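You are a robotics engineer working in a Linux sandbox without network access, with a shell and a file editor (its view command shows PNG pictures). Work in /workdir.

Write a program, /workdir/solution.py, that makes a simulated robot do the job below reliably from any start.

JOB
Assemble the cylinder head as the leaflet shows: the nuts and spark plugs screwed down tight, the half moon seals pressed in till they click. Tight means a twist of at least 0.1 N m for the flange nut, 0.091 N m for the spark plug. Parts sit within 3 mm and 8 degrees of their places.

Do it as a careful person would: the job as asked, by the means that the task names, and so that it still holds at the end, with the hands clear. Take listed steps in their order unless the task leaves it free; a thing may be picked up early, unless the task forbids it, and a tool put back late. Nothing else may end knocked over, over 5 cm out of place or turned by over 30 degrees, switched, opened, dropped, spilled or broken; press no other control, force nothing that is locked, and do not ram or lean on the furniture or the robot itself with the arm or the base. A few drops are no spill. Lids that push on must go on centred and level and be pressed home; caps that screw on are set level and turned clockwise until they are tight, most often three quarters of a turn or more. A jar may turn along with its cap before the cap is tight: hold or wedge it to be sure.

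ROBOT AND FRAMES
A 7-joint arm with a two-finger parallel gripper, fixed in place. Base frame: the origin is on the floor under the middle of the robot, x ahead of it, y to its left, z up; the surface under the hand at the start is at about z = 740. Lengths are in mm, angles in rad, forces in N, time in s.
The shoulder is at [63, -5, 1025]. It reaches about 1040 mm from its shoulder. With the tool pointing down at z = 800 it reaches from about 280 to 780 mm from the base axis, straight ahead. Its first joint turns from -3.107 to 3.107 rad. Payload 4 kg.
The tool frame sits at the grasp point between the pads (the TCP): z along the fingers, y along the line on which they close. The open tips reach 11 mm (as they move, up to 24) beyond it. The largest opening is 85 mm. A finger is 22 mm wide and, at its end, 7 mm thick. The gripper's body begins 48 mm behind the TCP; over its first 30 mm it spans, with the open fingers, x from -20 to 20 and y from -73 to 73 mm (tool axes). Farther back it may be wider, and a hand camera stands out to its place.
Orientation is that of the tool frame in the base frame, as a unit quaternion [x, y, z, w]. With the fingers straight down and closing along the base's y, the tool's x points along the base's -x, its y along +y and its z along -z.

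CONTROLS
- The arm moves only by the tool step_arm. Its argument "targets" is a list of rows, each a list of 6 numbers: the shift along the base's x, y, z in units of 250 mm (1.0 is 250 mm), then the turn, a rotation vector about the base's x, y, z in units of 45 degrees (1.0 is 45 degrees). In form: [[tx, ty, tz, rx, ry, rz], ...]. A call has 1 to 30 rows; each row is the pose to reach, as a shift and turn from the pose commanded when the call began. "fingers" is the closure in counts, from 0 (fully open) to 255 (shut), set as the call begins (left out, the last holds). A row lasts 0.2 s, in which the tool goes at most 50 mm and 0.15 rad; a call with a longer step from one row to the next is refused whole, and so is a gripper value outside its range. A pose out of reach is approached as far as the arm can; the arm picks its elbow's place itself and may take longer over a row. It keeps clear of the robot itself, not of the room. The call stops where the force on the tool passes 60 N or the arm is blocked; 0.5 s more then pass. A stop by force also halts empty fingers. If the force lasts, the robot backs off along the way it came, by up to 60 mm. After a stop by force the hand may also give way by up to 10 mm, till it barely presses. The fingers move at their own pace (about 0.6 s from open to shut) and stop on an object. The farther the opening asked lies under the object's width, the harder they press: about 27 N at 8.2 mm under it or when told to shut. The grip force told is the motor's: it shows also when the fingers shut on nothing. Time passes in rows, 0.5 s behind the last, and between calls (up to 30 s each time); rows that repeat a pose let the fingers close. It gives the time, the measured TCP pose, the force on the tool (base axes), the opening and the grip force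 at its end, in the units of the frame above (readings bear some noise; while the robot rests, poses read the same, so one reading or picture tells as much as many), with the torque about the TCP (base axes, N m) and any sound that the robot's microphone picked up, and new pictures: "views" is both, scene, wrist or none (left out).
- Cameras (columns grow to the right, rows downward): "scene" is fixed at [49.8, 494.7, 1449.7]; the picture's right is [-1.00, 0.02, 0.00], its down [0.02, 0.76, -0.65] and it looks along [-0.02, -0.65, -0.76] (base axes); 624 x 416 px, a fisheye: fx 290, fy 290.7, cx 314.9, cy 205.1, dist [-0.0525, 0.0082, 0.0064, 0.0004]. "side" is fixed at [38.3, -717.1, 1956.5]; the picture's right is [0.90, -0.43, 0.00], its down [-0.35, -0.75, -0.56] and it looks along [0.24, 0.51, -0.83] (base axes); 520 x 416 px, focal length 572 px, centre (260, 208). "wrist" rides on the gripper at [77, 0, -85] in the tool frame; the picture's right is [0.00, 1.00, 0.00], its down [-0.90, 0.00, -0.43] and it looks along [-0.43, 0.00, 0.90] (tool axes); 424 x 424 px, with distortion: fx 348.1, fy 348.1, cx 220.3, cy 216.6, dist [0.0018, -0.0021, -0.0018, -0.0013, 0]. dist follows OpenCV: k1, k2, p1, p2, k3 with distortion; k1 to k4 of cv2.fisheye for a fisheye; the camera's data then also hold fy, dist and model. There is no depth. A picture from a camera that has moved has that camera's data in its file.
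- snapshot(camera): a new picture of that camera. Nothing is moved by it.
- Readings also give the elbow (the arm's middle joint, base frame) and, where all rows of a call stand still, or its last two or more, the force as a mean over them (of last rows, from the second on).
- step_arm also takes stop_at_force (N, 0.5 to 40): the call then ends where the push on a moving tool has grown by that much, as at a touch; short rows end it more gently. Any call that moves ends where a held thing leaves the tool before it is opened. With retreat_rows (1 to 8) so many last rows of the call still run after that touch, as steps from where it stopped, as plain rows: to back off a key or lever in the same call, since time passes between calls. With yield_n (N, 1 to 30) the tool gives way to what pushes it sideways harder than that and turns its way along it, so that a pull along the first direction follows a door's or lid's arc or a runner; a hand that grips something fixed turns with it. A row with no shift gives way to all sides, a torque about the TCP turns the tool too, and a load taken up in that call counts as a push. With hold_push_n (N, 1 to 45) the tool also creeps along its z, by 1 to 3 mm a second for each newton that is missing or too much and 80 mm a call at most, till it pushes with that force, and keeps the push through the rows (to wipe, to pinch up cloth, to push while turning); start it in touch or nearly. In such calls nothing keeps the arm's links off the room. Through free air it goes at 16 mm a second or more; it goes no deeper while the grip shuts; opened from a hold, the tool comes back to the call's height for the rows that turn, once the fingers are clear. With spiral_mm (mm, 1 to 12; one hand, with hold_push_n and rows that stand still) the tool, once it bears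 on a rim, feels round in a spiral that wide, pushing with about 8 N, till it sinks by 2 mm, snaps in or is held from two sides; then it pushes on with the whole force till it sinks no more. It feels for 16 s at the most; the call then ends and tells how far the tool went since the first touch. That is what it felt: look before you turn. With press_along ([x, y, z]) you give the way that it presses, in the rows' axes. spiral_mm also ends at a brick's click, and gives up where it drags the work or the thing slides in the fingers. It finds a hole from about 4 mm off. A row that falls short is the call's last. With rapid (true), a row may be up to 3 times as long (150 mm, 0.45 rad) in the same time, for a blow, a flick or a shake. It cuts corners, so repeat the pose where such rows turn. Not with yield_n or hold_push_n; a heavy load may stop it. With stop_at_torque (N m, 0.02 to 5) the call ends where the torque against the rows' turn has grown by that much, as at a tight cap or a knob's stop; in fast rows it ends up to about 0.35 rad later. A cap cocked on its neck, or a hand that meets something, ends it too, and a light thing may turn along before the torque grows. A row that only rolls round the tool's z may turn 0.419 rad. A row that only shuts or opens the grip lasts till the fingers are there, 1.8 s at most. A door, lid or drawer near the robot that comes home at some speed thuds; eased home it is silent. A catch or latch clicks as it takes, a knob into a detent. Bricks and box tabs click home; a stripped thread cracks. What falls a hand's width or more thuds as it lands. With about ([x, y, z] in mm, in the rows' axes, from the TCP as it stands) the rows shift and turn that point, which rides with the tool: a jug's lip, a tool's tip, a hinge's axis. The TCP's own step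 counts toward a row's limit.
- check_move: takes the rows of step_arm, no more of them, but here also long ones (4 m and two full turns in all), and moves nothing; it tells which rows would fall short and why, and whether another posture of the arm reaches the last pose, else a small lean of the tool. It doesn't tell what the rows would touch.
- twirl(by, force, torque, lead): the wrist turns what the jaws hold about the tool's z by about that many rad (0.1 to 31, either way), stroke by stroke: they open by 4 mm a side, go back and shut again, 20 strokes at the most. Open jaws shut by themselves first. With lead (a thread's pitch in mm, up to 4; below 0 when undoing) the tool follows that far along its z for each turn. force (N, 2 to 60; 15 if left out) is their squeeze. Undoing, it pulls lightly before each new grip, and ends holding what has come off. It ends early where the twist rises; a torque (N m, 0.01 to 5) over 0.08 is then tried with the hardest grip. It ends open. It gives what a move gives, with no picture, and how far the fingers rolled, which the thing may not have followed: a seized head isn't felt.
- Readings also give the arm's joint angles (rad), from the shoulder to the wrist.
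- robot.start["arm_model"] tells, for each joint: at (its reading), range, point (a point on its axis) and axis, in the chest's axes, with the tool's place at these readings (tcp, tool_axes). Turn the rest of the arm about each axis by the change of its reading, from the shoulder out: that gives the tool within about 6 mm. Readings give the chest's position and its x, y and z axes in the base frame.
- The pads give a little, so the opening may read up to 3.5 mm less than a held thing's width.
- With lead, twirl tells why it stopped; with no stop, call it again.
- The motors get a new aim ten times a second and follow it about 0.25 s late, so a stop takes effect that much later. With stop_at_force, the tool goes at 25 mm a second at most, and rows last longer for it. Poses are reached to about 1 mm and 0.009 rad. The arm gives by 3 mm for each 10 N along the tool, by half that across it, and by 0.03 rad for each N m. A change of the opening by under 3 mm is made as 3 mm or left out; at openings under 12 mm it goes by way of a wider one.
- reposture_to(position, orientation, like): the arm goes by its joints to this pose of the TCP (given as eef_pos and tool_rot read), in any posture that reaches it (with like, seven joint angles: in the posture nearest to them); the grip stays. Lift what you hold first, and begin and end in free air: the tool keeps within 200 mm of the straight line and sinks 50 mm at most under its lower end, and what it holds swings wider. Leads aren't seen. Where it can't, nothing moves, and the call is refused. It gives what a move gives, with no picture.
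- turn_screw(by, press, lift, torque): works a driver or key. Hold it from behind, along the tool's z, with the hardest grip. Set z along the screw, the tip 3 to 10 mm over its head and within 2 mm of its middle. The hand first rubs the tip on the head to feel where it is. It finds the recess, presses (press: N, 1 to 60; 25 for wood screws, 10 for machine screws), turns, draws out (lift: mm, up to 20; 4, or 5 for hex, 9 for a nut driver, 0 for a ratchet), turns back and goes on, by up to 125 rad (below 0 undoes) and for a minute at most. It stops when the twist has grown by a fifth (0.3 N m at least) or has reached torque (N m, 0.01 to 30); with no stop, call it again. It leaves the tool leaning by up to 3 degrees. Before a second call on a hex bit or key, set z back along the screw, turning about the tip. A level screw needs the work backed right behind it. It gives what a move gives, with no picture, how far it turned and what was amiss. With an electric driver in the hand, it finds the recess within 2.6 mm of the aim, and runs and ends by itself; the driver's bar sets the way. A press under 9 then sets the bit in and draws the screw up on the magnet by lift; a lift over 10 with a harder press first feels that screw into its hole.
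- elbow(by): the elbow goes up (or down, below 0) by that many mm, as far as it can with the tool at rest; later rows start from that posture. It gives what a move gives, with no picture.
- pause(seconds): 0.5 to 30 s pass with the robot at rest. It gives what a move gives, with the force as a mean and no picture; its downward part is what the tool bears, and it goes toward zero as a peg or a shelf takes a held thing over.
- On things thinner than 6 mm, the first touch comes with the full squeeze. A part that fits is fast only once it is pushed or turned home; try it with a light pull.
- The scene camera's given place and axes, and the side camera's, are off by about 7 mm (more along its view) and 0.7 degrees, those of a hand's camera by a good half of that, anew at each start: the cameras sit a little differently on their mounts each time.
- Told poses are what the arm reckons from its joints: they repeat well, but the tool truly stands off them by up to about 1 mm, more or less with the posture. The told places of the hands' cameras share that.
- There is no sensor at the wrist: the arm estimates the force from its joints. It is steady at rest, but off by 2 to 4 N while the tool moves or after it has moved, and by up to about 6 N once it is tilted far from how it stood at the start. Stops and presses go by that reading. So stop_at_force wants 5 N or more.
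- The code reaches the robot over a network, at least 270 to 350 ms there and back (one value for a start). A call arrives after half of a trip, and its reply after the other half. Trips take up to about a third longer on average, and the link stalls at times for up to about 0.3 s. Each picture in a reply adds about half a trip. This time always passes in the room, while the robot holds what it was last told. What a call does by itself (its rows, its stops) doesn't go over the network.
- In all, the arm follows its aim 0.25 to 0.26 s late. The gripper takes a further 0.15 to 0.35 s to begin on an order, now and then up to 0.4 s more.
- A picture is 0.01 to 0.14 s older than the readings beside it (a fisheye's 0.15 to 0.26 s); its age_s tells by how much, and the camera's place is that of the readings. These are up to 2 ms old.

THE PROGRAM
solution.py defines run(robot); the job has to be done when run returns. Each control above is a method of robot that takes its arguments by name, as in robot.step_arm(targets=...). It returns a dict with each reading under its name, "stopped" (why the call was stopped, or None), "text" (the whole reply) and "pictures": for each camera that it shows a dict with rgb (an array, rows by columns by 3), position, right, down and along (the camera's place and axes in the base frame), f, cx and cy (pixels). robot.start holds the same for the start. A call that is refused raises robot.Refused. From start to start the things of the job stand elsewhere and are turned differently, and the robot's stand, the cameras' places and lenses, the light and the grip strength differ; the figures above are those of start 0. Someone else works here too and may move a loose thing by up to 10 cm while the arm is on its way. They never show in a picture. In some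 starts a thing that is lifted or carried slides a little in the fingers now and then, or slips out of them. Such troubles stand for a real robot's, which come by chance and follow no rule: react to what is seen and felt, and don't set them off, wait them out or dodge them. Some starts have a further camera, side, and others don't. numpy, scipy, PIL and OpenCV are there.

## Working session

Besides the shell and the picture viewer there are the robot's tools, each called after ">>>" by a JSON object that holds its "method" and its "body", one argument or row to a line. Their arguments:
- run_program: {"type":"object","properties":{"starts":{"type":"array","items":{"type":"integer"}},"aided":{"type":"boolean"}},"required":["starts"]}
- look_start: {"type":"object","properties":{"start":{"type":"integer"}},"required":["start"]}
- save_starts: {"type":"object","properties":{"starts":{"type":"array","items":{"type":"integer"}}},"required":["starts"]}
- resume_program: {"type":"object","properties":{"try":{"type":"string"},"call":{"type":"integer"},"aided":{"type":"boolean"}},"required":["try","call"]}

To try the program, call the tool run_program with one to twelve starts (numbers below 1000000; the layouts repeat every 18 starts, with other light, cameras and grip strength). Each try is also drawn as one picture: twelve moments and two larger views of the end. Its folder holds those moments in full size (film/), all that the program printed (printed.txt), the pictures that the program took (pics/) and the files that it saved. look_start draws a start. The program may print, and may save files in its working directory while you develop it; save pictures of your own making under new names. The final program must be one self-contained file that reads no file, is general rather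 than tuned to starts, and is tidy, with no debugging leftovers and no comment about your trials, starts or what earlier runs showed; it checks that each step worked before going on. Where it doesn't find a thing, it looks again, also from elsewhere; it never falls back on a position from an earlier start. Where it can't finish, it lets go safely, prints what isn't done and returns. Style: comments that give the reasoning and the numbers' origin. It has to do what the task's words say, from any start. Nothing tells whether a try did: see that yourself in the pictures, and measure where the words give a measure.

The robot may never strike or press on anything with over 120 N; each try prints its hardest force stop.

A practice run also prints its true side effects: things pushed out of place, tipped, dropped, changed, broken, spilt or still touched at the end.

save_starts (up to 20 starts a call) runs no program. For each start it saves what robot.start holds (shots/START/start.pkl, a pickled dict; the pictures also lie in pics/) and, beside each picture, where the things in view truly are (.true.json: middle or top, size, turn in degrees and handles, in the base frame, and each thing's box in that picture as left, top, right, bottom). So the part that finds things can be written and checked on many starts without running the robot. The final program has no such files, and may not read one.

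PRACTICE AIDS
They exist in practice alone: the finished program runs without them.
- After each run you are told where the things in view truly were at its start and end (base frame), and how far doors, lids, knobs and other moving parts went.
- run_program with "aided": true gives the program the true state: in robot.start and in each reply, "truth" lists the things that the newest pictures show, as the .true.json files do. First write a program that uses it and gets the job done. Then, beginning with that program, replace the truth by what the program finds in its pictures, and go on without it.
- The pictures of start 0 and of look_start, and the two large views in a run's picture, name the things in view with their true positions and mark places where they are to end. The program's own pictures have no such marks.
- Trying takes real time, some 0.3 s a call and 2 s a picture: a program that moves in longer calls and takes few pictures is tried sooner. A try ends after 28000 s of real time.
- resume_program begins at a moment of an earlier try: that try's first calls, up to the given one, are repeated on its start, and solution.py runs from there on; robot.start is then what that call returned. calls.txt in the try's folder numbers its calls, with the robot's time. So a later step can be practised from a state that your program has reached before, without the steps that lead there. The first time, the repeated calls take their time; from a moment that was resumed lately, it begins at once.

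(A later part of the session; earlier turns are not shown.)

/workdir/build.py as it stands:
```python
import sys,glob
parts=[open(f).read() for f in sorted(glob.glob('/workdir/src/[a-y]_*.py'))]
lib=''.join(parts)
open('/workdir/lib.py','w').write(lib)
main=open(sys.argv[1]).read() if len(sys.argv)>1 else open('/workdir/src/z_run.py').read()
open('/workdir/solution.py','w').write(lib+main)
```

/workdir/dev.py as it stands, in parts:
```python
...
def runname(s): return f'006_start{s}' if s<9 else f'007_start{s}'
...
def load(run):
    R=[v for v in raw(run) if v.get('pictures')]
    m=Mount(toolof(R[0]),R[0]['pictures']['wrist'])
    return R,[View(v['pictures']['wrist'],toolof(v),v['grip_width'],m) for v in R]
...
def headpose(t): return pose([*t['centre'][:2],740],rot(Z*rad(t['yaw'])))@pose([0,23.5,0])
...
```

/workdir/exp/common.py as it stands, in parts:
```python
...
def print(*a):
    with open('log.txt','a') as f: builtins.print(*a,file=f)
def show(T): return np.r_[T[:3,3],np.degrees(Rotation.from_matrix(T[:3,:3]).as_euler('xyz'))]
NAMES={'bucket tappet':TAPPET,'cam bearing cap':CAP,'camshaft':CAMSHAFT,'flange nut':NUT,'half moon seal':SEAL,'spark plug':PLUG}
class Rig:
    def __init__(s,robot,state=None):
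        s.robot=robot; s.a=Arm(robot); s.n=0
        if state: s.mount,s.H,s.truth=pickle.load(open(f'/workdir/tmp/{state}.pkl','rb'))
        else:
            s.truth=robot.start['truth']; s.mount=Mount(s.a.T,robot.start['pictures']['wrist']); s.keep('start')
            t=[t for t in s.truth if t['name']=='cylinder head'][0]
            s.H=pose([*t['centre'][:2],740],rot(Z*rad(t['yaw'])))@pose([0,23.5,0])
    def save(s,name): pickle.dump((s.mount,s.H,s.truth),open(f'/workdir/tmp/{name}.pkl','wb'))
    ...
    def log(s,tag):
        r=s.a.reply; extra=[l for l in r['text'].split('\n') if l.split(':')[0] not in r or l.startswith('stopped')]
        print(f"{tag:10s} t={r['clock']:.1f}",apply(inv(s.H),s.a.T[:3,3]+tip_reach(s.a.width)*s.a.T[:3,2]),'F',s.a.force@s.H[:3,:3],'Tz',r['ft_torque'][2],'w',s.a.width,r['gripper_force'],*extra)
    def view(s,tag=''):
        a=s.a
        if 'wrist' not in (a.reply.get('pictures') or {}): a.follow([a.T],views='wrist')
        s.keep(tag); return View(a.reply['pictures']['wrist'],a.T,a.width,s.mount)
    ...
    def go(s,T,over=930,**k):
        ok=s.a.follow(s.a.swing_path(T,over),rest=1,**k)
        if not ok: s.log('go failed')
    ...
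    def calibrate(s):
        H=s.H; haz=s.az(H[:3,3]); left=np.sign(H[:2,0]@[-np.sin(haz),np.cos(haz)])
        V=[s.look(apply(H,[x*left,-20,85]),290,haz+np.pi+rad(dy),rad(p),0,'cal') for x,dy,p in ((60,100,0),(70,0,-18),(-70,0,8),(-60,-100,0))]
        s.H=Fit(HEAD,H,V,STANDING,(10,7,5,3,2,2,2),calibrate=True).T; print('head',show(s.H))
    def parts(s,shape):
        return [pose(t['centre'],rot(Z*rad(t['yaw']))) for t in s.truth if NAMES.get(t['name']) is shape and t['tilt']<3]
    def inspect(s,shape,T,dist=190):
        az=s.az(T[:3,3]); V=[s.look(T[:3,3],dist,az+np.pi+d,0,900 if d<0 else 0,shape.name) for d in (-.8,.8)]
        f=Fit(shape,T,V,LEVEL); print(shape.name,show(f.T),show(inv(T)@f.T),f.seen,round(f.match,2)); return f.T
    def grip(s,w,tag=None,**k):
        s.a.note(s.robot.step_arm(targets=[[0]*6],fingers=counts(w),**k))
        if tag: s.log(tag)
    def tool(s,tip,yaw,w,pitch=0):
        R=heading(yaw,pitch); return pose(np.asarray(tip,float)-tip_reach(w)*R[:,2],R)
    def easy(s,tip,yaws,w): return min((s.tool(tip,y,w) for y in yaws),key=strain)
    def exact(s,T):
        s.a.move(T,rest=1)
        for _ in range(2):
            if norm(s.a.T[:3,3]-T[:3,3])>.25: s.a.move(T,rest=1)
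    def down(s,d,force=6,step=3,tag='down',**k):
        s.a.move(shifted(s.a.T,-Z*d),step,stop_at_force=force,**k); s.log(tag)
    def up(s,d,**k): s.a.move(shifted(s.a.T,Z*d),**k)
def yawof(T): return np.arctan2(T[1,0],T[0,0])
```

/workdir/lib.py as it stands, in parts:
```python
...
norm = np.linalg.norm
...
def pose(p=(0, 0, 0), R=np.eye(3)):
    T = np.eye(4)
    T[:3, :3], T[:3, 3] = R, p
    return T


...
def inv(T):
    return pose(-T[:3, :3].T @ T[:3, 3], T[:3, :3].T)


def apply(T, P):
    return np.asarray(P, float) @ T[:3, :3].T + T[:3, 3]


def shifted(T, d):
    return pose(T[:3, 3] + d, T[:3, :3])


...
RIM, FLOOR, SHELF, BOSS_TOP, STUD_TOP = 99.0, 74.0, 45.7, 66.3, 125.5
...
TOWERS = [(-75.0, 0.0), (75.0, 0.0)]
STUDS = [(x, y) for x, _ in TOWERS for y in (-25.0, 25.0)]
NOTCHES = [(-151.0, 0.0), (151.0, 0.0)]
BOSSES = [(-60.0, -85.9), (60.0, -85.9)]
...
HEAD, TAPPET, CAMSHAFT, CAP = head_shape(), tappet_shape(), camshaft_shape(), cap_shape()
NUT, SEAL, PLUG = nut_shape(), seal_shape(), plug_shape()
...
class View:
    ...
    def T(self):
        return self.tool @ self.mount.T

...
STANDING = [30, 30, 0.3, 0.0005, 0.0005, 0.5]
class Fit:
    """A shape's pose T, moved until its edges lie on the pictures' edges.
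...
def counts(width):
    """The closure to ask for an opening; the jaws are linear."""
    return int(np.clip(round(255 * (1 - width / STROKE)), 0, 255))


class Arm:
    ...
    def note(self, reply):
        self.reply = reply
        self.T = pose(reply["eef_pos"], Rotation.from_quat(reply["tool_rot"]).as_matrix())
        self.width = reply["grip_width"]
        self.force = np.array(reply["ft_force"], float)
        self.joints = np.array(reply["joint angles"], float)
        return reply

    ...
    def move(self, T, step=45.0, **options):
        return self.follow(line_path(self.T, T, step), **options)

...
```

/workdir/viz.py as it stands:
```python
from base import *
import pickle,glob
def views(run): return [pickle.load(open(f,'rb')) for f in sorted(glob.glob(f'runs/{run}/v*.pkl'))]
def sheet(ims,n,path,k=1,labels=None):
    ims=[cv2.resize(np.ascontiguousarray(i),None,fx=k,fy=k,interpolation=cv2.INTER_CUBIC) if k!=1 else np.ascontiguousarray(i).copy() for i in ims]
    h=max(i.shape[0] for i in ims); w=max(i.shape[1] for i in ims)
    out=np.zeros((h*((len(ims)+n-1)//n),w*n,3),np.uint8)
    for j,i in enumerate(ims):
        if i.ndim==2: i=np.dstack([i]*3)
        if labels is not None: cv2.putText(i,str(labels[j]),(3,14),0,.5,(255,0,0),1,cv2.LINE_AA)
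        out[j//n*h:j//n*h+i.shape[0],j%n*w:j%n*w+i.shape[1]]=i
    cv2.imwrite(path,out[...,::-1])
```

```bash
cd /workdir && cat runs/008_start9/log.txt | cut -c1-250; python - <<'E'
from dev import *
R,V=load('008_start9')
I=[i for i,r in enumerate(R) if r['tag'] in('held','hover','in','done')][:8]
sheet([V[i].rgb for i in I],4,'tmp/a.png',1,[R[i]['tag'] for i in I])
E
```

```text
head [466.92  22.55 739.93  -0.05   0.   -87.36]
tappet [407.15 336.71 762.45   0.01   0.01  79.44] [  0.7   -0.19   1.45   0.01   0.01 -13.56] 175 0.5
above      t=28.9 [-316.14  -46.01   66.57] F [0.68 1.77 3.1 ] Tz -0.07 w 40.3 0.0
grip1      t=37.2 [-317.04  -45.55   26.32] F [1.41 0.23 8.7 ] Tz -0.06 w 27.9 35.9
open       t=38.8 [-316.65  -45.72   27.19] F [1.65 1.02 2.4 ] Tz -0.1 w 36.3 0.0
grip2      t=48.0 [-316.56  -44.28   25.02] F [-0.34  1.32  2.1 ] Tz -0.03 w 27.9 35.8
lift       t=49.2 [-317.17  -44.39   65.62] F [ 0.14  0.89 -0.5 ] Tz -0.12 w 27.9 36.2
 inhand [ 0.07  0.08 26.45] [-1.48 -0.31 27.68] 0.44
hover      t=53.6 [-103.26    0.13  103.87] F [0.2  0.09 0.7 ] Tz 0.0 w 27.9 35.8
 inhand [-0.89 -0.34 27.01] 0.55
 head [ 0.82 -0.2   0.15 -0.    0.01  0.05] 163 0.57
aim        t=57.4 [-102.01   -0.18   92.17] F [-0.18  2.51  0.  ] Tz 0.04 w 27.9 36.0
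down       t=59.8 [-102.7    -0.03   76.97] F [0.94 3.06 4.6 ] Tz 0.0 w 27.9 35.3 stopped in row 6: the force on the tool changed by as much as was asked; the commanded pose now lies on the row's line, as far along as the tool got
release    t=62.3 [-102.7    -0.04   77.74] F [0.93 2.76 4.2 ] Tz 0.0 w 36.3 0.1
 seated [-103.08   -0.03   74.46] 0.59
probe      t=67.4 [-102.83   -0.74   84.94] F [1.34 0.74 3.4 ] Tz 0.16 w 0.0 25.8 stopped in row 7: the force on the tool changed by as much as was asked; the commanded pose now lies on the row's line, as far along as the tool got
tappet [ 416.64  293.4   761.51   -0.      0.01 -101.91] [ -0.39  -0.37   0.51  -0.     0.01 -10.91] 174 0.5
above      t=79.6 [-273.41  -38.41   65.88] F [-0.08  2.61  0.8 ] Tz -0.01 w 40.3 0.2
grip2      t=84.6 [-273.18  -37.58   24.22] F [1.52 2.53 2.1 ] Tz 0.0 w 27.9 36.3
lift       t=85.8 [-272.33  -38.05   64.32] F [0.39 1.98 1.  ] Tz -0.06 w 27.9 35.9
 inhand [-0.11 -0.04 26.59] [-1.58 -0.21 26.95] 0.55
hover      t=90.2 [-46.39   0.25 103.67] F [1.98 1.71 1.1 ] Tz 0.13 w 27.9 35.4
 inhand [-0.7  -0.42 25.6 ] 0.62
 head [ 0.93 -0.39  0.29  0.    0.02  0.06] 246 0.47
aim        t=94.0 [-45.12  -0.43  92.27] F [0.65 1.17 0.9 ] Tz 0.07 w 27.9 35.3
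down       t=96.4 [-46.66   0.25  76.17] F [-0.77  2.94  2.3 ] Tz 0.06 w 27.9 35.8 stopped in row 6: the force on the tool changed by as much as was asked; the commanded pose now lies on the row's line, as far along as the tool got
release    t=99.0 [-45.42   0.39  76.94] F [1.66 1.32 0.8 ] Tz 0.11 w 36.3 0.3
 seated [-47.     0.15  74.55] 0.5
tappet [ 485.2   348.77  761.71   -0.02    0.01 -116.01] [ -0.59  -0.94   0.71  -0.02   0.01 -14.01] 175 0.48
above      t=111.7 [-325.29   32.66   65.5 ] F [1.24 2.94 1.6 ] Tz 0.07 w 40.0 0.0
grip1      t=119.9 [-325.11   33.16   24.57] F [0.17 1.59 2.9 ] Tz 0.0 w 27.6 35.2
open       t=121.1 [-325.11   33.16   25.36] F [0.25 1.19 2.5 ] Tz 0.0 w 36.3 0.1
grip2      t=130.3 [-324.61   33.67   25.27] F [0.06 3.4  4.  ] Tz 0.09 w 27.6 35.5
lift       t=131.5 [-325.03   32.61   64.67] F [1.72 0.32 1.  ] Tz 0.0 w 27.6 35.8
 inhand [-0.08  0.08 27.39] [-0.81 -0.17 28.21] 0.51
hover      t=140.3 [ 46.74   1.   104.05] F [1.71 2.32 1.4 ] Tz -0.02 w 27.6 35.7
 inhand [ 0.91 -0.32 25.65] 0.7
 head [ 0.05  0.17  0.09 -0.01  0.   -0.  ] 234 0.52
aim        t=144.1 [47.3   0.08 92.75] F [1.22 2.55 1.2 ] Tz 0.06 w 27.6 36.3
down       t=146.5 [47.02  0.41 77.25] F [0.41 2.28 3.6 ] Tz 0.18 w 27.6 35.6 stopped in row 6: the force on the tool changed by as much as was asked; the commanded pose now lies on the row's line, as far along as the tool got
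release    t=149.2 [47.01  0.41 78.04] F [0.61 2.27 3.3 ] Tz 0.17 w 36.3 0.0
 seated [46.96  0.21 73.55] 0.52
tappet [ 481.52  292.58  761.45    0.     -0.   -107.74] [ -0.57  -0.49   0.45   0.    -0.   -16.74] 175 0.48
above      t=161.5 [-269.36   27.78   65.16] F [2.33 2.79 2.  ] Tz -0.03 w 39.7 0.0
grip1      t=169.7 [-269.65   26.94   24.38] F [0.12 2.7  0.6 ] Tz -0.08 w 27.9 35.6
open       t=171.1 [-269.64   26.93   25.16] F [-0.08  2.61  0.4 ] Tz -0.07 w 36.3 0.0
grip2      t=180.3 [-268.47   26.88   23.98] F [2.4  2.09 1.9 ] Tz 0.02 w 27.9 35.9
lift       t=181.6 [-269.17   26.77   64.08] F [1.23 2.75 0.1 ] Tz -0.06 w 27.9 36.0
 inhand [ 0.04 -0.04 26.35] [-0.37 -0.22 26.6 ] 0.52
hover      t=190.3 [103.34  -0.45 104.27] F [1.11 2.35 0.2 ] Tz 0.04 w 27.9 36.1
 inhand [ 0.95 -0.32 24.92] 0.65
 head [-0.17  0.11  0.24 -0.    0.01  0.05] 156 0.55
aim        t=194.2 [104.23   0.13  92.57] F [-0.06  0.9   1.  ] Tz 0.11 w 27.9 35.8
down       t=195.7 [104.13   0.24  88.57] F [-1.18  0.35  0.3 ] Tz 0.18 w 27.9 35.9 stopped in row 4: the force on the tool changed by as much as was asked; the commanded pose now lies on the row's line, as far along as the tool got
spiral     t=198.7 [103.05  -0.01  76.17] F [-0.32  1.71  3.  ] Tz 0.16 w 27.9 35.8 stopped in row 3: it sank and bears again, or is held from two sides; the commanded pose is now the measured one
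release    t=201.3 [103.06   0.09  76.95] F [0.28 1.79 2.5 ] Tz 0.17 w 36.3 0.0
 seated [103.43  -0.04  74.13] 0.61
```

View /workdir/tmp/a.png

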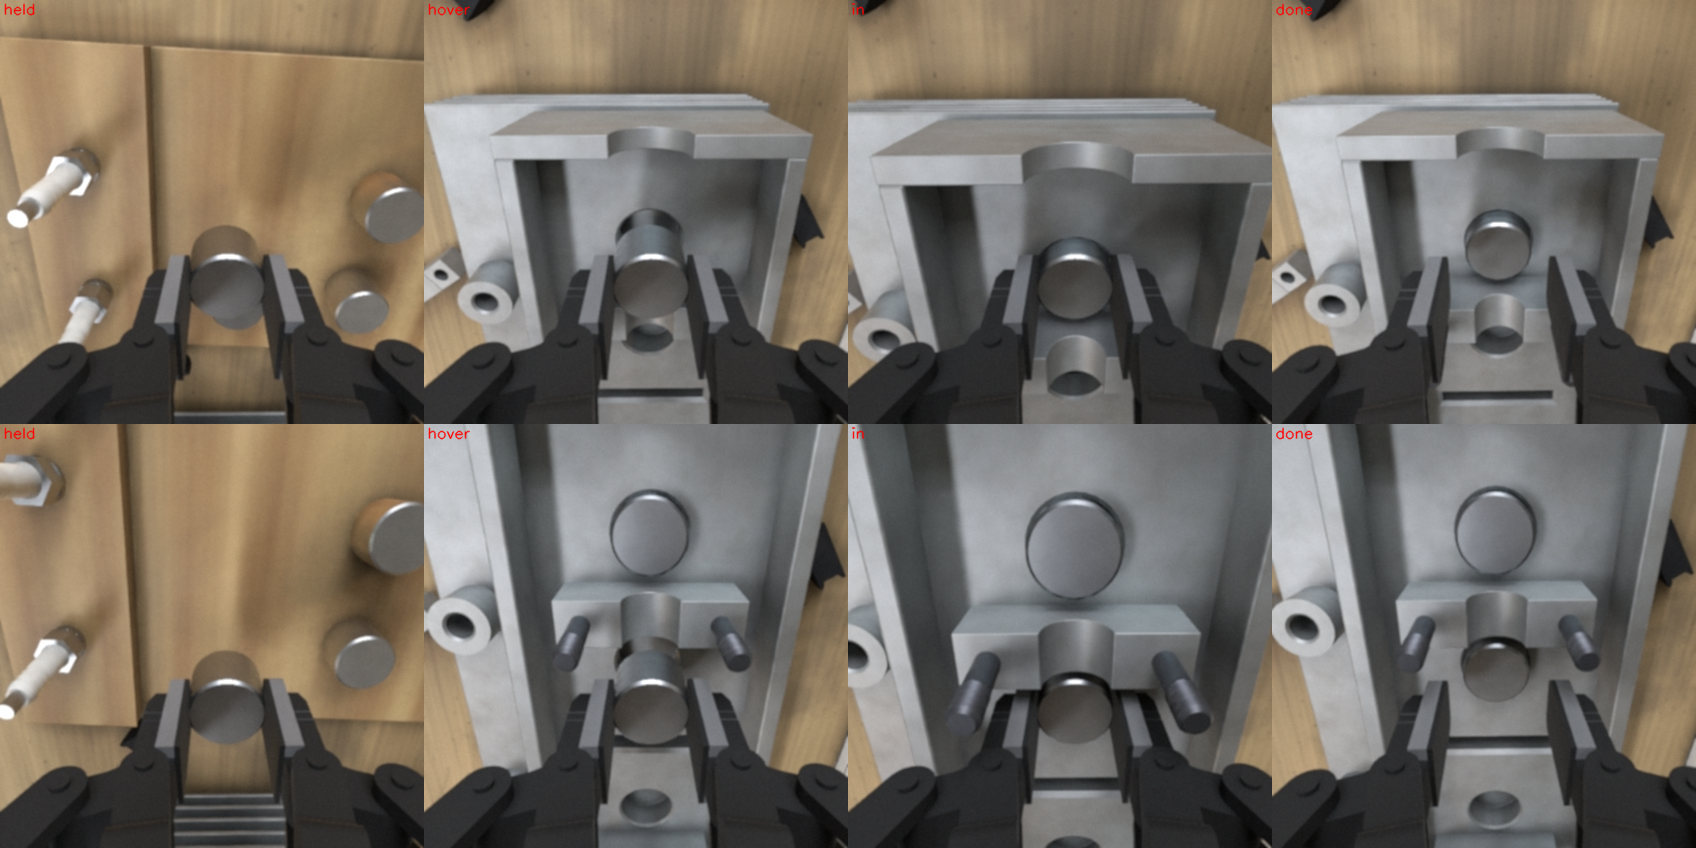

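```bash
cd /workdir && tail -3 runs/008_start9/calls.txt | cut -c1-200; cat > exp/e4.py <<'E'

import sys; sys.path[:0]=['/workdir','/workdir/exp']
from common import *
def inhand(r,sh,g,tag,spread=[3,3,3,.05,.05,.05]):
    v=r.view(tag); f=Fit(sh,v.tool@g,[v],spread); print(' inhand',show(inv(g)@inv(v.tool)@f.T),f.seen,round(f.match,2)); return v
def seated(r,sh,T):
    v=r.view('done'); f=Fit(sh,r.H@T,[v],[.5,.5,5,.02,.02,.5],(8,5,3,2),blockers=[(HEAD.body,r.H)]); print(' seated',show(inv(r.H)@f.T),f.seen,round(f.match,2))
def run(robot):
    r=Rig(robot,'s9'); a=r.a; H=r.H; hy=yawof(H); pi=np.pi
    P=r.inspect(CAMSHAFT,r.parts(CAMSHAFT)[0],260); y=yawof(P)
    G=r.easy(apply(P,[0,0,12]),[y+pi/2,y-pi/2],6); r.go(shifted(G,Z*40),880,fingers=counts(20)); r.exact(G); r.grip(0,'grip'); g=inv(a.T)@P
    r.up(30,step=10,rest=2,views='wrist'); r.log('lift'); inhand(r,CAMSHAFT,g,'held')
    D=r.easy(apply(H,[0,0,RIM+12]),[hy+pi/2,hy-pi/2],6); r.go(shifted(D,Z*70),940); a.move(shifted(D,Z*30),20,rest=2,views='wrist'); r.log('hover'); inhand(r,CAMSHAFT,g,'hover')
    r.exact(shifted(D,Z*30)); r.down(35,9); r.view('in'); r.grip(16,'release'); r.up(60,rest=1,views='wrist'); seated(r,CAMSHAFT,pose([0,0,RIM]))
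    for i,(P,b) in enumerate(zip(r.parts(CAP)[::-1],TOWERS)):
        if i==1: break
        P=r.inspect(CAP,P); y=yawof(P)
        G=r.easy(apply(P,[0,0,-6]),[y,y+pi],68); r.go(shifted(G,Z*40),900,fingers=counts(80)); r.exact(G); r.grip(0,'grip'); g=inv(a.T)@P
        r.up(40,rest=1,views='wrist'); inhand(r,CAP,g,'held')
        D=r.easy(apply(H,[*b,RIM+3]),[hy,hy+pi],68); r.go(shifted(D,Z*60),940); a.move(shifted(D,Z*30),rest=1,views='wrist'); inhand(r,CAP,g,'hover')
        r.exact(shifted(D,Z*29)); r.log('aim'); r.down(33)
        if a.T[2,3]>D[2,3]+5: a.note(robot.step_arm(targets=[[0]*6]*3,hold_push_n=10,spiral_mm=3)); r.log('spiral')
        r.view('in'); r.grip(78,'release'); r.up(45,rest=1,views='wrist'); seated(r,CAP,pose([*b,RIM+9]))
    for i,(P,b) in enumerate(zip([r.parts(NUT)[k] for k in (0,2)],STUDS)):
        P=r.inspect(NUT,P,170); y=yawof(P)
        G=r.easy(apply(P,[0,0,-2]),y+np.arange(6)*pi/3,13); r.go(shifted(G,Z*40),900,fingers=counts(26)); r.exact(G); r.grip(0,'grip'); g=inv(a.T)@P
        r.up(40,rest=1,views='wrist'); inhand(r,NUT,g,'held')
        D=r.easy(apply(H,[*b,STUD_TOP+3.5]),[hy,hy+pi],13); r.go(shifted(D,Z*40),940); a.move(shifted(D,Z*10),rest=1,views='wrist'); inhand(r,NUT,g,'hover')
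        r.exact(shifted(D,Z*4)); r.log('aim'); r.down(14,5,2)
        if i==1: a.note(robot.step_arm(targets=[[0]*6]*3,hold_push_n=8,spiral_mm=2)); r.log('spiral')
        r.view('in')
        for k in range(3):
            a.note(robot.twirl(by=31,torque=.15,lead=1.25)); r.log('twirl'); r.view('twirled')
            if a.reply['stopped']: break
        r.up(30,rest=1,views='wrist'); seated(r,NUT,pose([*b,RIM+18+5.5]))
    P=r.inspect(SEAL,r.parts(SEAL)[1]); y=yawof(P); b=NOTCHES[0]
    G=r.easy(apply(P,[0,0,-2]),[y+pi/2,y-pi/2],15); r.go(shifted(G,Z*40),930,fingers=counts(26)); r.exact(G); r.grip(0,'grip'); g=inv(a.T)@P
    r.up(40,rest=1,views='wrist'); inhand(r,SEAL,g,'held')
    D=r.easy(apply(H,[*b,RIM-10.7]),[hy+pi/2,hy-pi/2],15); r.go(shifted(D,Z*60),940); a.move(shifted(D,Z*22),rest=1,views='wrist'); inhand(r,SEAL,g,'hover')
    r.exact(shifted(D,Z*20)); r.down(25,6); r.view('in'); r.down(10,15,2); r.view('in'); r.down(6,15,2); r.view('in'); r.grip(24,'release'); r.up(40,rest=1,views='wrist'); seated(r,SEAL,pose([*b,RIM-8.7]))
    r.grip(0); r.down(45,30,3,'press'); r.up(40,rest=1,views='wrist'); seated(r,SEAL,pose([*b,RIM-8.7]))
    P=r.inspect(PLUG,r.parts(PLUG)[0]); b=BOSSES[0]
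    G=r.easy(apply(P,[0,0,0]),[hy,hy+pi],10.6); r.go(shifted(G,Z*50),930,fingers=counts(24)); r.exact(G); r.grip(0,'grip'); g=inv(a.T)@P
    r.up(40,step=10,rest=1,views='wrist'); r.log('lift'); inhand(r,PLUG,g,'held')
    D=r.easy(apply(H,[*b,BOSS_TOP+34.5]),[hy,hy+pi],10.6); r.go(shifted(D,Z*70),970); a.move(shifted(D,Z*10),rest=1,views='wrist'); inhand(r,PLUG,g,'hover')
    r.exact(shifted(D,Z*4)); r.log('aim'); r.down(18,5,2); r.view('in')
    for k in range(3):
        a.note(robot.twirl(by=31,torque=.13,lead=1.25)); r.log('twirl'); r.view('twirled')
        if a.reply['stopped']: break
    r.up(50,rest=1,views='wrist'); seated(r,PLUG,pose([*b,BOSS_TOP+21.5]))
E
python build.py exp/e4.py
```

```text
105 201.3 s step_arm
106 202.5 s step_arm
107 204.4 s step_arm
```

>>> {"method": "resume_program", "body": {
  "try": "008_start9",
  "call": 107,
  "aided": true
}}

```text
start 9: the program crashed; ended at 709 s after 79 calls; force stops 0; side effects: none; picture: runs/009_start9/film.png
truly, at the start (base frame, mm): cylinder head middle [443.0, 21.0, 803.0], turned -88.0 degrees; bucket tappet middle [407.0, 336.0, 761.0], turned 93.0 degrees; bucket tappet middle [417.0, 293.0, 761.0], turned -91.0 degrees; bucket tappet middle [486.0, 348.0, 761.0], turned -102.0 degrees; bucket tappet middle [482.0, 292.0, 761.0], turned -91.0 degrees; camshaft middle [450.0, -235.0, 781.0], turned 0.0 degrees; cam bearing cap middle [307.0, 45.0, 749.0], turned -53.0 degrees; cam bearing cap middle [570.0, -457.0, 749.0], turned -142.0 degrees; flange nut middle [426.0, -311.0, 754.0], turned 111.0 degrees; flange nut middle [356.0, -176.0, 745.0], turned -174.0 degrees; flange nut middle [502.0, -450.0, 745.0], turned -123.0 degrees; flange nut middle [280.0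, -259.0, 745.0], turned -137.0 degrees; spark plug middle [343.0, 364.0, 782.0], turned -91.0 degrees; spark plug middle [342.0, 294.0, 782.0], turned -91.0 degrees; half moon seal middle [561.0, 108.0, 749.0], turned -144.0 degrees; half moon seal middle [376.0, 229.0, 749.0], turned 134.0 degrees
truly, at the end (base frame, mm): cylinder head middle [443.0, 21.0, 803.0], turned -88.0 degrees; bucket tappet middle [462.0, 125.0, 813.0], turned 93.0 degrees; bucket tappet middle [465.0, 68.0, 813.0], turned -91.0 degrees; bucket tappet middle [469.0, -25.0, 813.0], turned 78.0 degrees; bucket tappet middle [471.0, -81.0, 813.0], turned 89.0 degrees; camshaft middle [467.0, 22.0, 838.0], turned 92.0 degrees; cam bearing cap middle [307.0, 45.0, 749.0], turned -53.0 degrees; cam bearing cap middle [463.0, 96.0, 847.0], turned -88.0 degrees; flange nut middle [439.0, 96.0, 862.0], turned -127.0 degrees; flange nut middle [356.0, -176.0, 745.0], turned -174.0 degrees; flange nut middle [489.0, 98.0, 862.0], turned -8.0 degrees; flange nut middle [280.0, -259.0, 745.0], turned -137.0 degrees; spark plug middle [343.0, 364.0, 782.0], turned -91.0 degrees; spark plug middle [342.0, 294.0, 782.0], turned -91.0 degrees; half moon seal middle [561.0, 108.0, 749.0], turned -144.0 degrees; half moon seal middle [376.0, 229.0, 749.0], turned 134.0 degrees
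Traceback (most recent call last):
  File "solution.py", line 611, in run
    P=r.inspect(SEAL,r.parts(SEAL)[1]); y=yawof(P); b=NOTCHES[0]
                     ~~~~~~~~~~~~~^^^
IndexError: list index out of range
```

```bash
cd /workdir; cat runs/009*/log.txt | cut -c1-400 | sed 's/; the commanded pose.*//'
```

```text
camshaft [ 450.19 -234.13  780.73    0.     -0.01    0.17] [ 0.19  0.87 -0.27  0.   -0.01  0.17] 486 0.52
grip       t=219.2 [255.87 -27.79  52.21] F [ 1.08 -0.55  0.3 ] Tz -0.2 w 5.9 35.2
lift       t=221.1 [255.62 -28.24  81.61] F [ 1.64  0.93 -7.1 ] Tz 0.03 w 5.9 35.3
 inhand [0.98 0.2  0.46 0.55 0.35 0.08] 132 0.53
hover      t=227.1 [ -0.47  -0.38 140.93] F [ 1.59  1.93 -5.4 ] Tz -0.08 w 5.9 35.1
 inhand [0.98 0.39 0.52 0.45 0.54 0.2 ] 127 0.67
down       t=234.2 [ -0.26  -0.16 109.93] F [ 0.17  1.6  -4.  ] Tz 0.24 w 5.9 35.1 stopped in row 12: the force on the tool changed by as much as was asked
release    t=236.6 [ -0.2    0.08 110.22] F [0.44 0.78 1.5 ] Tz 0.18 w 16.1 0.1
 seated [-0.49 -0.17 99.05  0.02  0.18 -0.17] 223 0.5
bearing cap [ 570.39 -456.34  749.63   -0.04   -0.02 -141.57] [-0.71 -0.28  0.63 -0.04 -0.02  0.43] 286 0.57
grip       t=255.0 [483.07  81.89   3.41] F [-0.64  1.33  2.9 ] Tz -0.08 w 67.9 35.9
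 inhand [ 1.33 -0.2  -0.26  0.69 -0.39  0.36] 130 0.62
 inhand [ 0.79 -0.18  0.24 -0.38 -1.67 -0.49] 130 0.58
aim        t=266.8 [-74.64  -0.06 131.01] F [-2.22  1.7   2.  ] Tz 0.0 w 67.9 35.9
down       t=270.0 [-74.65  -0.23 101.51] F [-1.    2.15  3.  ] Tz 0.25 w 67.9 35.9 stopped in row 11: the force on the tool changed by as much as was asked
release    t=272.6 [-74.54  -0.15 104.87] F [-0.7   2.13  2.7 ] Tz 0.24 w 78.4 0.1
 seated [-74.31  -0.45 108.74  -0.14  -0.9    0.03] 150 0.57
flange nut [ 426.44 -310.42  755.64    0.      0.01   89.49] [  0.38  -0.61   1.64   0.     0.01 -21.51] 244 0.43
grip       t=292.5 [330.07 -55.5   13.04] F [1.24 2.94 3.7 ] Tz 0.04 w 13.3 36.0
 inhand [ 2.06  1.62 -1.88  3.41 -2.71  2.4 ] 64 0.65
 inhand [ 1.64  0.85 -1.22 -0.01  0.01  0.78] 63 0.45
aim        t=303.9 [-74.07 -24.63 133.25] F [0.13 2.8  1.  ] Tz 0.08 w 13.3 35.3
down       t=305.6 [-74.79 -25.09 127.95] F [0.76 1.36 3.  ] Tz 0.11 w 13.3 35.9 stopped in row 4: the force on the tool changed by as much as was asked
twirl      t=372.7 [-74.78 -25.   124.25] F [-0.12  1.81  0.9 ] Tz 0.12 w 21.1 0.1
twirl      t=445.2 [-74.72 -24.79 120.35] F [1.57 1.43 2.4 ] Tz 0.11 w 21.1 0.0
twirl      t=483.0 [-74.59 -24.51 119.45] F [-0.14  1.41  1.5 ] Tz -0.05 w 21.1 0.0 stopped: the twist at the wrist rose to the torque asked for
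 seated [-75.43 -24.97 122.38  -0.07   0.14  -9.13] 126 0.56
flange nut [ 502.67 -449.75  746.9    -0.01   -0.01 -140.05] [ -0.58   0.42   1.9   -0.01  -0.01 -17.05] 246 0.37
grip       t=501.7 [474.17  14.31   4.71] F [0.53 2.88 2.5 ] Tz -0.02 w 13.3 35.9
 inhand [ 1.59 -2.44 -2.61 -4.11 -1.81  2.15] 64 0.51
 inhand [ 0.51 -0.92 -0.22 -0.05  0.27 -0.1 ] 65 0.38
aim        t=512.0 [-75.05  24.83 132.9 ] F [1.07 1.55 2.  ] Tz 0.11 w 13.3 35.2
down       t=513.6 [-75.64  25.06 128.6 ] F [2.48 1.79 1.7 ] Tz 0.1 w 13.3 35.8 stopped in row 4: the force on the tool changed by as much as was asked
spiral     t=531.0 [-75.58  25.16 127.49] F [1.21 2.34 8.4 ] Tz 0.03 w 12.7 35.5
twirl      t=595.9 [-74.53  25.54 124.9 ] F [0.21 2.39 2.7 ] Tz -0.03 w 21.1 0.0
twirl      t=668.4 [-74.5   25.35 121.5 ] F [2.   2.11 1.7 ] Tz 0.03 w 21.1 0.0
twirl      t=706.2 [-74.16  25.68 121.5 ] F [1.94 0.81 0.  ] Tz 0.06 w 21.1 0.0 stopped: the twist at the wrist rose to the torque asked for
 seated [-75.3   24.75 121.7   -0.56  -0.02 -11.55] 124 0.55
```

```bash
cd /workdir && tail -2 runs/009_start9/calls.txt; python - <<'E'
from dev import *
R=raw('009_start9')
E
sed -i 's/RIM, FLOOR, SHELF, BOSS_TOP, STUD_TOP = .*/RIM, FLOOR, SHELF, BOSS_TOP, STUD_TOP = 98.0, 73.0, 44.8, 65.3, 124.5/' src/b_models.py
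sed -i "s/extra=\[l for l in r\['text'\].split('\\\\n') if l.split(':')\[0\] not in r or l.startswith('stopped')\]/extra=[l.split('; the commanded')[0] for l in r['text'].split('\\\\n') if l.split(':')[0] not in STD]/" exp/common.py
sed -i "s/^class Rig:/STD=('clock','eef_pos','tool_rot','ft_force','ft_torque','grip_width','gripper_force','joint angles','elbow',\"joints allow a turn about the tool's z of\",'chest position','chest axes')\nclass Rig:/" exp/common.py; grep -n "extra=" exp/common.py
cat > exp/e5.py <<'E'

import sys; sys.path[:0]=['/workdir','/workdir/exp']
from common import *
def inhand(r,sh,g,tag,spread=[3,3,3,.05,.05,.05]):
    v=r.view(tag); f=Fit(sh,v.tool@g,[v],spread); print(' inhand',show(inv(g)@inv(v.tool)@f.T),f.seen,round(f.match,2)); return v
def seated(r,sh,T):
    v=r.view('done'); f=Fit(sh,r.H@T,[v],[.5,.5,5,.02,.02,.5],(8,5,3,2),blockers=[(HEAD.body,r.H)]); print(' seated',show(inv(r.H)@f.T),f.seen,round(f.match,2))
def true(r,name,T):
    L=[t for t in r.a.reply['truth'] if t['name']==name]
    if L: t=min(L,key=lambda t:norm(t['centre']-apply(r.H,T))); print('   true',apply(inv(r.H),t['centre']),t['yaw'],t['tilt'])
def run(robot):
    r=Rig(robot,'s9'); a=r.a; r.up(60); r.calibrate(); H=r.H; hy=yawof(H); pi=np.pi
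    P=r.inspect(SEAL,r.parts(SEAL)[0]); y=yawof(P); b=NOTCHES[0]
    G=r.easy(apply(P,[0,0,-2]),[y+pi/2,y-pi/2],15); r.go(shifted(G,Z*110),930,fingers=counts(26)); r.exact(G); r.grip(0,'grip'); g=inv(a.T)@P
    r.up(40,rest=1,views='wrist'); inhand(r,SEAL,g,'held')
    D=r.easy(apply(H,[*b,RIM-10.7]),[hy+pi/2,hy-pi/2],15); r.go(shifted(D,Z*60),940); a.move(shifted(D,Z*22),rest=1,views='wrist'); inhand(r,SEAL,g,'hover')
    r.exact(shifted(D,Z*20))
    for d,f in ((25,6),(8,10),(6,10),(6,10)): r.down(d,f,2); r.view('in'); true(r,'half moon seal',[*b,90])
    r.grip(24,'release'); r.up(40,rest=1,views='wrist'); seated(r,SEAL,pose([*b,RIM-8.7]))
    r.grip(0); r.down(45,30,3,'press'); r.up(40,rest=1,views='wrist'); seated(r,SEAL,pose([*b,RIM-8.7])); true(r,'half moon seal',[*b,90])
    P=r.inspect(PLUG,r.parts(PLUG)[0]); b=BOSSES[0]
    G=r.easy(apply(P,[0,0,-2]),[hy,hy+pi],10.6); r.go(shifted(G,Z*50),930,fingers=counts(24)); r.exact(G); r.grip(0,'grip'); g=inv(a.T)@P
    r.up(40,step=10,rest=1,views='wrist'); r.log('lift'); inhand(r,PLUG,g,'held')
    D=r.easy(apply(H,[*b,BOSS_TOP+32.5]),[hy,hy+pi],10.6); r.go(shifted(D,Z*70),970); a.move(shifted(D,Z*10),rest=1,views='wrist'); inhand(r,PLUG,g,'hover')
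    r.exact(shifted(D,Z*4)); r.log('aim'); r.down(18,5,2); r.view('in'); true(r,'spark plug',[*b,90])
    for k in range(5):
        a.note(robot.twirl(by=31,torque=.13,lead=1.25)); r.log('twirl'); s=a.reply['stopped']; r.view('twirled'); true(r,'spark plug',[*b,90])
        if s: break
    for t in (.13,.2,.3,.5):
        a.note(robot.twirl(by=3,torque=t,lead=1.25)); r.log(f'tq{t}'); r.view('twirled'); true(r,'spark plug',[*b,90])
    r.up(50,rest=1,views='wrist'); seated(r,PLUG,pose([*b,BOSS_TOP+21.5]))
    b=STUDS[0]; D=r.easy(apply(H,[*b,RIM+21.5]),[hy,hy+pi],13); r.go(shifted(D,Z*30),920,fingers=counts(22)); r.exact(D); r.view('nut'); true(r,'flange nut',[*b,120])
    for t in (.15,.2,.3,.5,1,2):
        a.note(robot.twirl(by=3,torque=t,lead=1.25)); r.log(f'tq{t}'); r.view('twirled'); true(r,'flange nut',[*b,120])
    r.up(50)
E
python build.py exp/e5.py
```

```text
185 707.2 s step_arm
186 708.6 s step_arm
21:        r=s.a.reply; extra=[l.split('; the commanded')[0] for l in r['text'].split('\n') if l.split(':')[0] not in STD]
```

>>> {"method": "resume_program", "body": {
  "try": "009_start9",
  "call": 186,
  "aided": true
}}

```text
start 9: the program ran to its end; ended at 865 s after 77 calls; force stops 1, the hardest at 60 N; side effects: none; picture: runs/010_start9/film.png
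truly, at the start (base frame, mm): cylinder head middle [443.0, 21.0, 803.0], turned -88.0 degrees; bucket tappet middle [407.0, 336.0, 761.0], turned 93.0 degrees; bucket tappet middle [417.0, 293.0, 761.0], turned -91.0 degrees; bucket tappet middle [486.0, 348.0, 761.0], turned -102.0 degrees; bucket tappet middle [482.0, 292.0, 761.0], turned -91.0 degrees; camshaft middle [450.0, -235.0, 781.0], turned 0.0 degrees; cam bearing cap middle [307.0, 45.0, 749.0], turned -53.0 degrees; cam bearing cap middle [570.0, -457.0, 749.0], turned -142.0 degrees; flange nut middle [426.0, -311.0, 754.0], turned 111.0 degrees; flange nut middle [356.0, -176.0, 745.0], turned -174.0 degrees; flange nut middle [502.0, -450.0, 745.0], turned -123.0 degrees; flange nut middle [280.0, -259.0, 745.0], turned -137.0 degrees; spark plug middle [343.0, 364.0, 782.0], turned -91.0 degrees; spark plug middle [342.0, 294.0, 782.0], turned -91.0 degrees; half moon seal middle [561.0, 108.0, 749.0], turned -144.0 degrees; half moon seal middle [376.0, 229.0, 749.0], turned 134.0 degrees
truly, at the end (base frame, mm): cylinder head middle [441.0, 21.0, 803.0], turned -87.0 degrees; bucket tappet middle [459.0, 125.0, 813.0], turned 94.0 degrees; bucket tappet middle [462.0, 69.0, 813.0], turned -90.0 degrees; bucket tappet middle [468.0, -25.0, 813.0], turned 79.0 degrees; bucket tappet middle [471.0, -81.0, 813.0], turned 90.0 degrees; camshaft middle [465.0, 23.0, 838.0], turned 93.0 degrees; cam bearing cap middle [307.0, 45.0, 749.0], turned -53.0 degrees; cam bearing cap middle [461.0, 97.0, 847.0], turned -87.0 degrees; flange nut middle [426.0, -311.0, 754.0], turned 111.0 degrees; flange nut middle [356.0, -176.0, 745.0], turned -174.0 degrees; flange nut middle [503.0, -450.0, 745.0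], turned -123.0 degrees; flange nut middle [280.0, -259.0, 745.0], turned -137.0 degrees; spark plug middle [376.0, 78.0, 827.0], turned -54.0 degrees; spark plug middle [342.0, 294.0, 782.0], turned -91.0 degrees; half moon seal middle [565.0, 109.0, 749.0], turned -145.0 degrees; half moon seal middle [376.0, 229.0, 749.0], turned 134.0 degrees
```

```bash
cd /workdir; cat runs/010*/log.txt | cut -c1-400
```

```text
head [466.79  22.37 739.97  -0.08  -0.01 -87.61]
half moon seal [ 560.43  108.11  747.35   -0.     -0.14 -144.71] [ 0.4  -0.43 -1.65 -0.   -0.14 -0.71] 234 0.64
grip       t=411.0 [-81.47 106.93  18.86] F [ 5.52 19.43 38.33] Tz 0.65 w 0.0 27.1 mean force: [21.11, -3.79, 36.75] stops so far: 1, the hardest at 60 N
 inhand [ 0.07 -0.22 -1.24 -0.11 -1.88 -0.9 ] 40 0.24
 inhand [-0.32 -0.82 -0.54  0.11 -1.88 -1.08] 37 0.09
down       t=423.9 [-151.05   -1.27   92.92] F [0.  2.5 5.1] Tz 0.17 w 0.0 26.9 stops so far: 1, the hardest at 60 N stopped in row 10: the force on the tool changed by as much as was asked
   true [-210.24  -82.1     8.94] 134.0 19
down       t=426.7 [-151.54   -1.09   93.12] F [ 0.95 -1.15  4.7 ] Tz 0.09 w 0.0 27.6 stops so far: 1, the hardest at 60 N stopped in row 4: the force on the tool changed by as much as was asked
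   true [-210.24  -82.1     8.94] 134.0 19
down       t=429.5 [-151.67   -1.64   92.52] F [ 0.73 -1.74  3.1 ] Tz 0.1 w 0.0 25.8 stops so far: 1, the hardest at 60 N stopped in row 3: the force on the tool changed by as much as was asked
   true [-210.24  -82.1     8.94] 134.0 19
down       t=432.2 [-151.77   -1.78   92.22] F [ 0.57 -0.83  3.2 ] Tz -0.01 w 0.0 25.8 stops so far: 1, the hardest at 60 N stopped in row 3: the force on the tool changed by as much as was asked
   true [-210.24  -82.1     8.94] 134.0 19
release    t=434.8 [-151.01   -0.36   92.29] F [ 1.78  1.83 -0.2 ] Tz 0.1 w 23.9 0.1 mean force: [0.39, -1.17, 1.15] stops so far: 1, the hardest at 60 N
 seated [-149.69   -0.38   95.05    1.06    1.94    0.65] 128 0.34
press      t=441.4 [-151.19   -2.25   91.22] F [ 1.34 -1.58 13.2 ] Tz 0.16 w 0.0 26.1 stops so far: 1, the hardest at 60 N
 seated [-150.14    0.07   77.66   -0.06    1.77    0.66] 89 0.4
   true [-210.24  -82.1     8.94] 134.0 19
spark plug [342.33 363.85 782.04   0.02  -0.01 -98.13] [ 0.17 -0.67  0.04  0.02 -0.01 -7.13] 249 0.43
grip       t=456.4 [-346.71 -109.95   39.31] F [4.58 1.91 1.3 ] Tz 0.13 w 10.5 35.6 mean force: [1.44, -3.37, 1.56] stops so far: 1, the hardest at 60 N
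lift       t=458.2 [-345.96 -110.47   79.01] F [1.23 0.75 0.3 ] Tz -0.12 w 10.5 35.5 stops so far: 1, the hardest at 60 N
 inhand [-2.27 -0.17  3.62  0.84 -2.77 -1.85] 52 0.39
 inhand [-2.22 -0.18  3.27  0.67 -2.74 -0.27] 50 0.44
aim        t=465.8 [-59.91 -85.77 101.62] F [0.34 3.29 1.7 ] Tz 0.21 w 10.5 35.6 stops so far: 1, the hardest at 60 N
down       t=467.5 [-60.91 -85.72  96.82] F [2.32 2.8  1.7 ] Tz 0.23 w 10.5 35.7 stops so far: 1, the hardest at 60 N stopped in row 5: the force on the tool changed by as much as was asked
   true [-61.24 -85.44  99.92] -91.0 0
twirl      t=534.0 [-59.48 -88.27  93.26] F [1.69 2.13 1.4 ] Tz 0.1 w 16.1 0.1 mean force: [2.17, -1.47, 1.32] stops so far: 1, the hardest at 60 N fingers rolled: 17.977 strokes: 6
   true [-59.36 -88.51  88.91] -39.0 0
twirl      t=618.0 [-58.96 -88.64  90.19] F [1.95 1.22 1.4 ] Tz 0.0 w 17.1 0.0 mean force: [1.16, -1.84, 1.28] stops so far: 1, the hardest at 60 N fingers rolled: 12.793 strokes: 8 stopped: the twist at the wrist rose to the torque asked for
   true [-59.36 -88.51  86.91] -54.0 0
tq0.13     t=630.9 [-58.73 -88.6   90.16] F [2.68 4.19 2.01] Tz 0.01 w 16.1 0.1 mean force: [4.23, -2.35, 1.61] stops so far: 1, the hardest at 60 N fingers rolled: 0.035 strokes: 2 stopped: the twist at the wrist rose to the torque asked for
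   true [-59.36 -88.51  86.91] -54.0 0
tq0.2      t=651.9 [-59.05 -88.11  90.36] F [1.32 2.75 1.8 ] Tz -0.01 w 16.1 0.1 mean force: [2.45, -1.21, 1.66] stops so far: 1, the hardest at 60 N fingers rolled: 3.002 strokes: 3
   true [-59.36 -88.51  86.91] -54.0 0
tq0.3      t=678.7 [-59.13 -88.82  90.08] F [0.87 1.56 4.2 ] Tz 0.04 w 16.7 0.0 mean force: [1.66, -0.89, 4.16] stops so far: 1, the hardest at 60 N fingers rolled: 3.002 strokes: 3
   true [-59.36 -88.51  86.91] -54.0 0
tq0.5      t=703.5 [-59.15 -88.18  90.46] F [0.4  2.48 1.7 ] Tz -0.04 w 16.1 0.0 mean force: [2.57, -0.33, 1.61] stops so far: 1, the hardest at 60 N fingers rolled: 3.002 strokes: 3
   true [-59.36 -88.51  86.91] -54.0 0
 seated [-60.06 -86.35  87.27   0.43   0.21   8.99] 126 0.35
   true [ 193.57 -118.97    4.85] -174.0 0
tq0.15     t=748.3 [-74.48 -27.84 118.71] F [2.75 3.59 2.1 ] Tz -0.05 w 13.9 0.1 mean force: [3.44, -2.25, 2.56] stops so far: 1, the hardest at 60 N fingers rolled: 3.002 strokes: 5
   true [ 193.57 -118.97    4.85] -174.0 0
tq0.2      t=768.5 [-74.94 -27.99 118.91] F [1.48 4.24 2.11] Tz -0.03 w 13.9 0.0 mean force: [4.07, -1.24, 2.19] stops so far: 1, the hardest at 60 N fingers rolled: 3.002 strokes: 3
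   true [ 193.57 -118.97    4.85] -174.0 0
tq0.3      t=787.2 [-76.33 -27.44 118.91] F [2.2  2.31 1.9 ] Tz -0.02 w 13.9 0.0 mean force: [2.84, -2.4, 1.75] stops so far: 1, the hardest at 60 N fingers rolled: 3.002 strokes: 2
   true [ 193.57 -118.97    4.85] -174.0 0
tq0.5      t=813.1 [-75.21 -27.16 119.12] F [2.07 1.51 1.1 ] Tz 0.19 w 13.9 0.1 mean force: [1.33, -1.65, 1.58] stops so far: 1, the hardest at 60 N fingers rolled: 3.002 strokes: 3
   true [ 193.57 -118.97    4.85] -174.0 0
tq1        t=837.9 [-75.19 -27.67 119.61] F [1.49 2.04 2.2 ] Tz 0.03 w 13.9 0.1 mean force: [2.41, -1.32, 2.23] stops so far: 1, the hardest at 60 N fingers rolled: 3.002 strokes: 3
   true [ 193.57 -118.97    4.85] -174.0 0
tq2        t=862.7 [-75.42 -27.29 119.92] F [2.55 3.49 2.5 ] Tz -0.03 w 14.3 0.1 mean force: [3.51, -2.29, 2.32] stops so far: 1, the hardest at 60 N fingers rolled: 3.002 strokes: 3
   true [ 193.57 -118.97    4.85] -174.0 0
```

```bash
cd /workdir
cat > t2.py <<'E'
from dev import *
D={}
for s in range(18):
    R,V=load(runname(s)); t=[t for t in R[0]['truth'] if t['name']=='cylinder head'][0]
    f=Fit(HEAD,headpose(t),V[12:16],STANDING,(10,7,5,3,2,2,2),calibrate=True)
    tr={}
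    for r in R:
        for t in r['truth']: tr[(t['name'],tuple(t['centre']))]=t
    D[s]=(V[0].mount.T,f.T,list(tr.values()))
pickle.dump(D,open('tmp/cal.pkl','wb')); print([len(d[2]) for d in D.values()])
E
python t2.py; cat >> dev.py <<'E'
NAMES={'bucket tappet':TAPPET,'cam bearing cap':CAP,'camshaft':CAMSHAFT,'flange nut':NUT,'half moon seal':SEAL,'spark plug':PLUG}
def survey(s):
    m,H,tr=pickle.load(open('tmp/cal.pkl','rb'))[s]; R,V=load(runname(s)); V[0].mount.T=m
    return V,H,tr
E
cat > t3.py <<'E'
from dev import *
ims=[]
for s,i in ((1,4),(1,10),(4,8),(7,9),(10,8),(10,10),(5,3),(15,10)):
    V,H,tr=survey(s); v=V[i]
    L=np.log(cv2.GaussianBlur(v.rgb.astype(np.float32),(0,0),.8)+6)
    warm=L[...,0]-L[...,2]; yel=2*L[...,1]-L[...,0]-L[...,2]; gb=L[...,1]-L[...,2]
    g=lambda a,lo,hi:np.clip((a-lo)/(hi-lo)*255,0,255).astype(np.uint8)
    ims+=[v.rgb,g(warm,-.2,1.4),g(yel,-.2,.8)]
sheet(ims,6,'tmp/a.png',.75)
E
python t3.py
```

```text
[16, 16, 16, 16, 16, 16, 20, 16, 16, 16, 16, 16, 16, 16, 21, 16, 19, 16]
```

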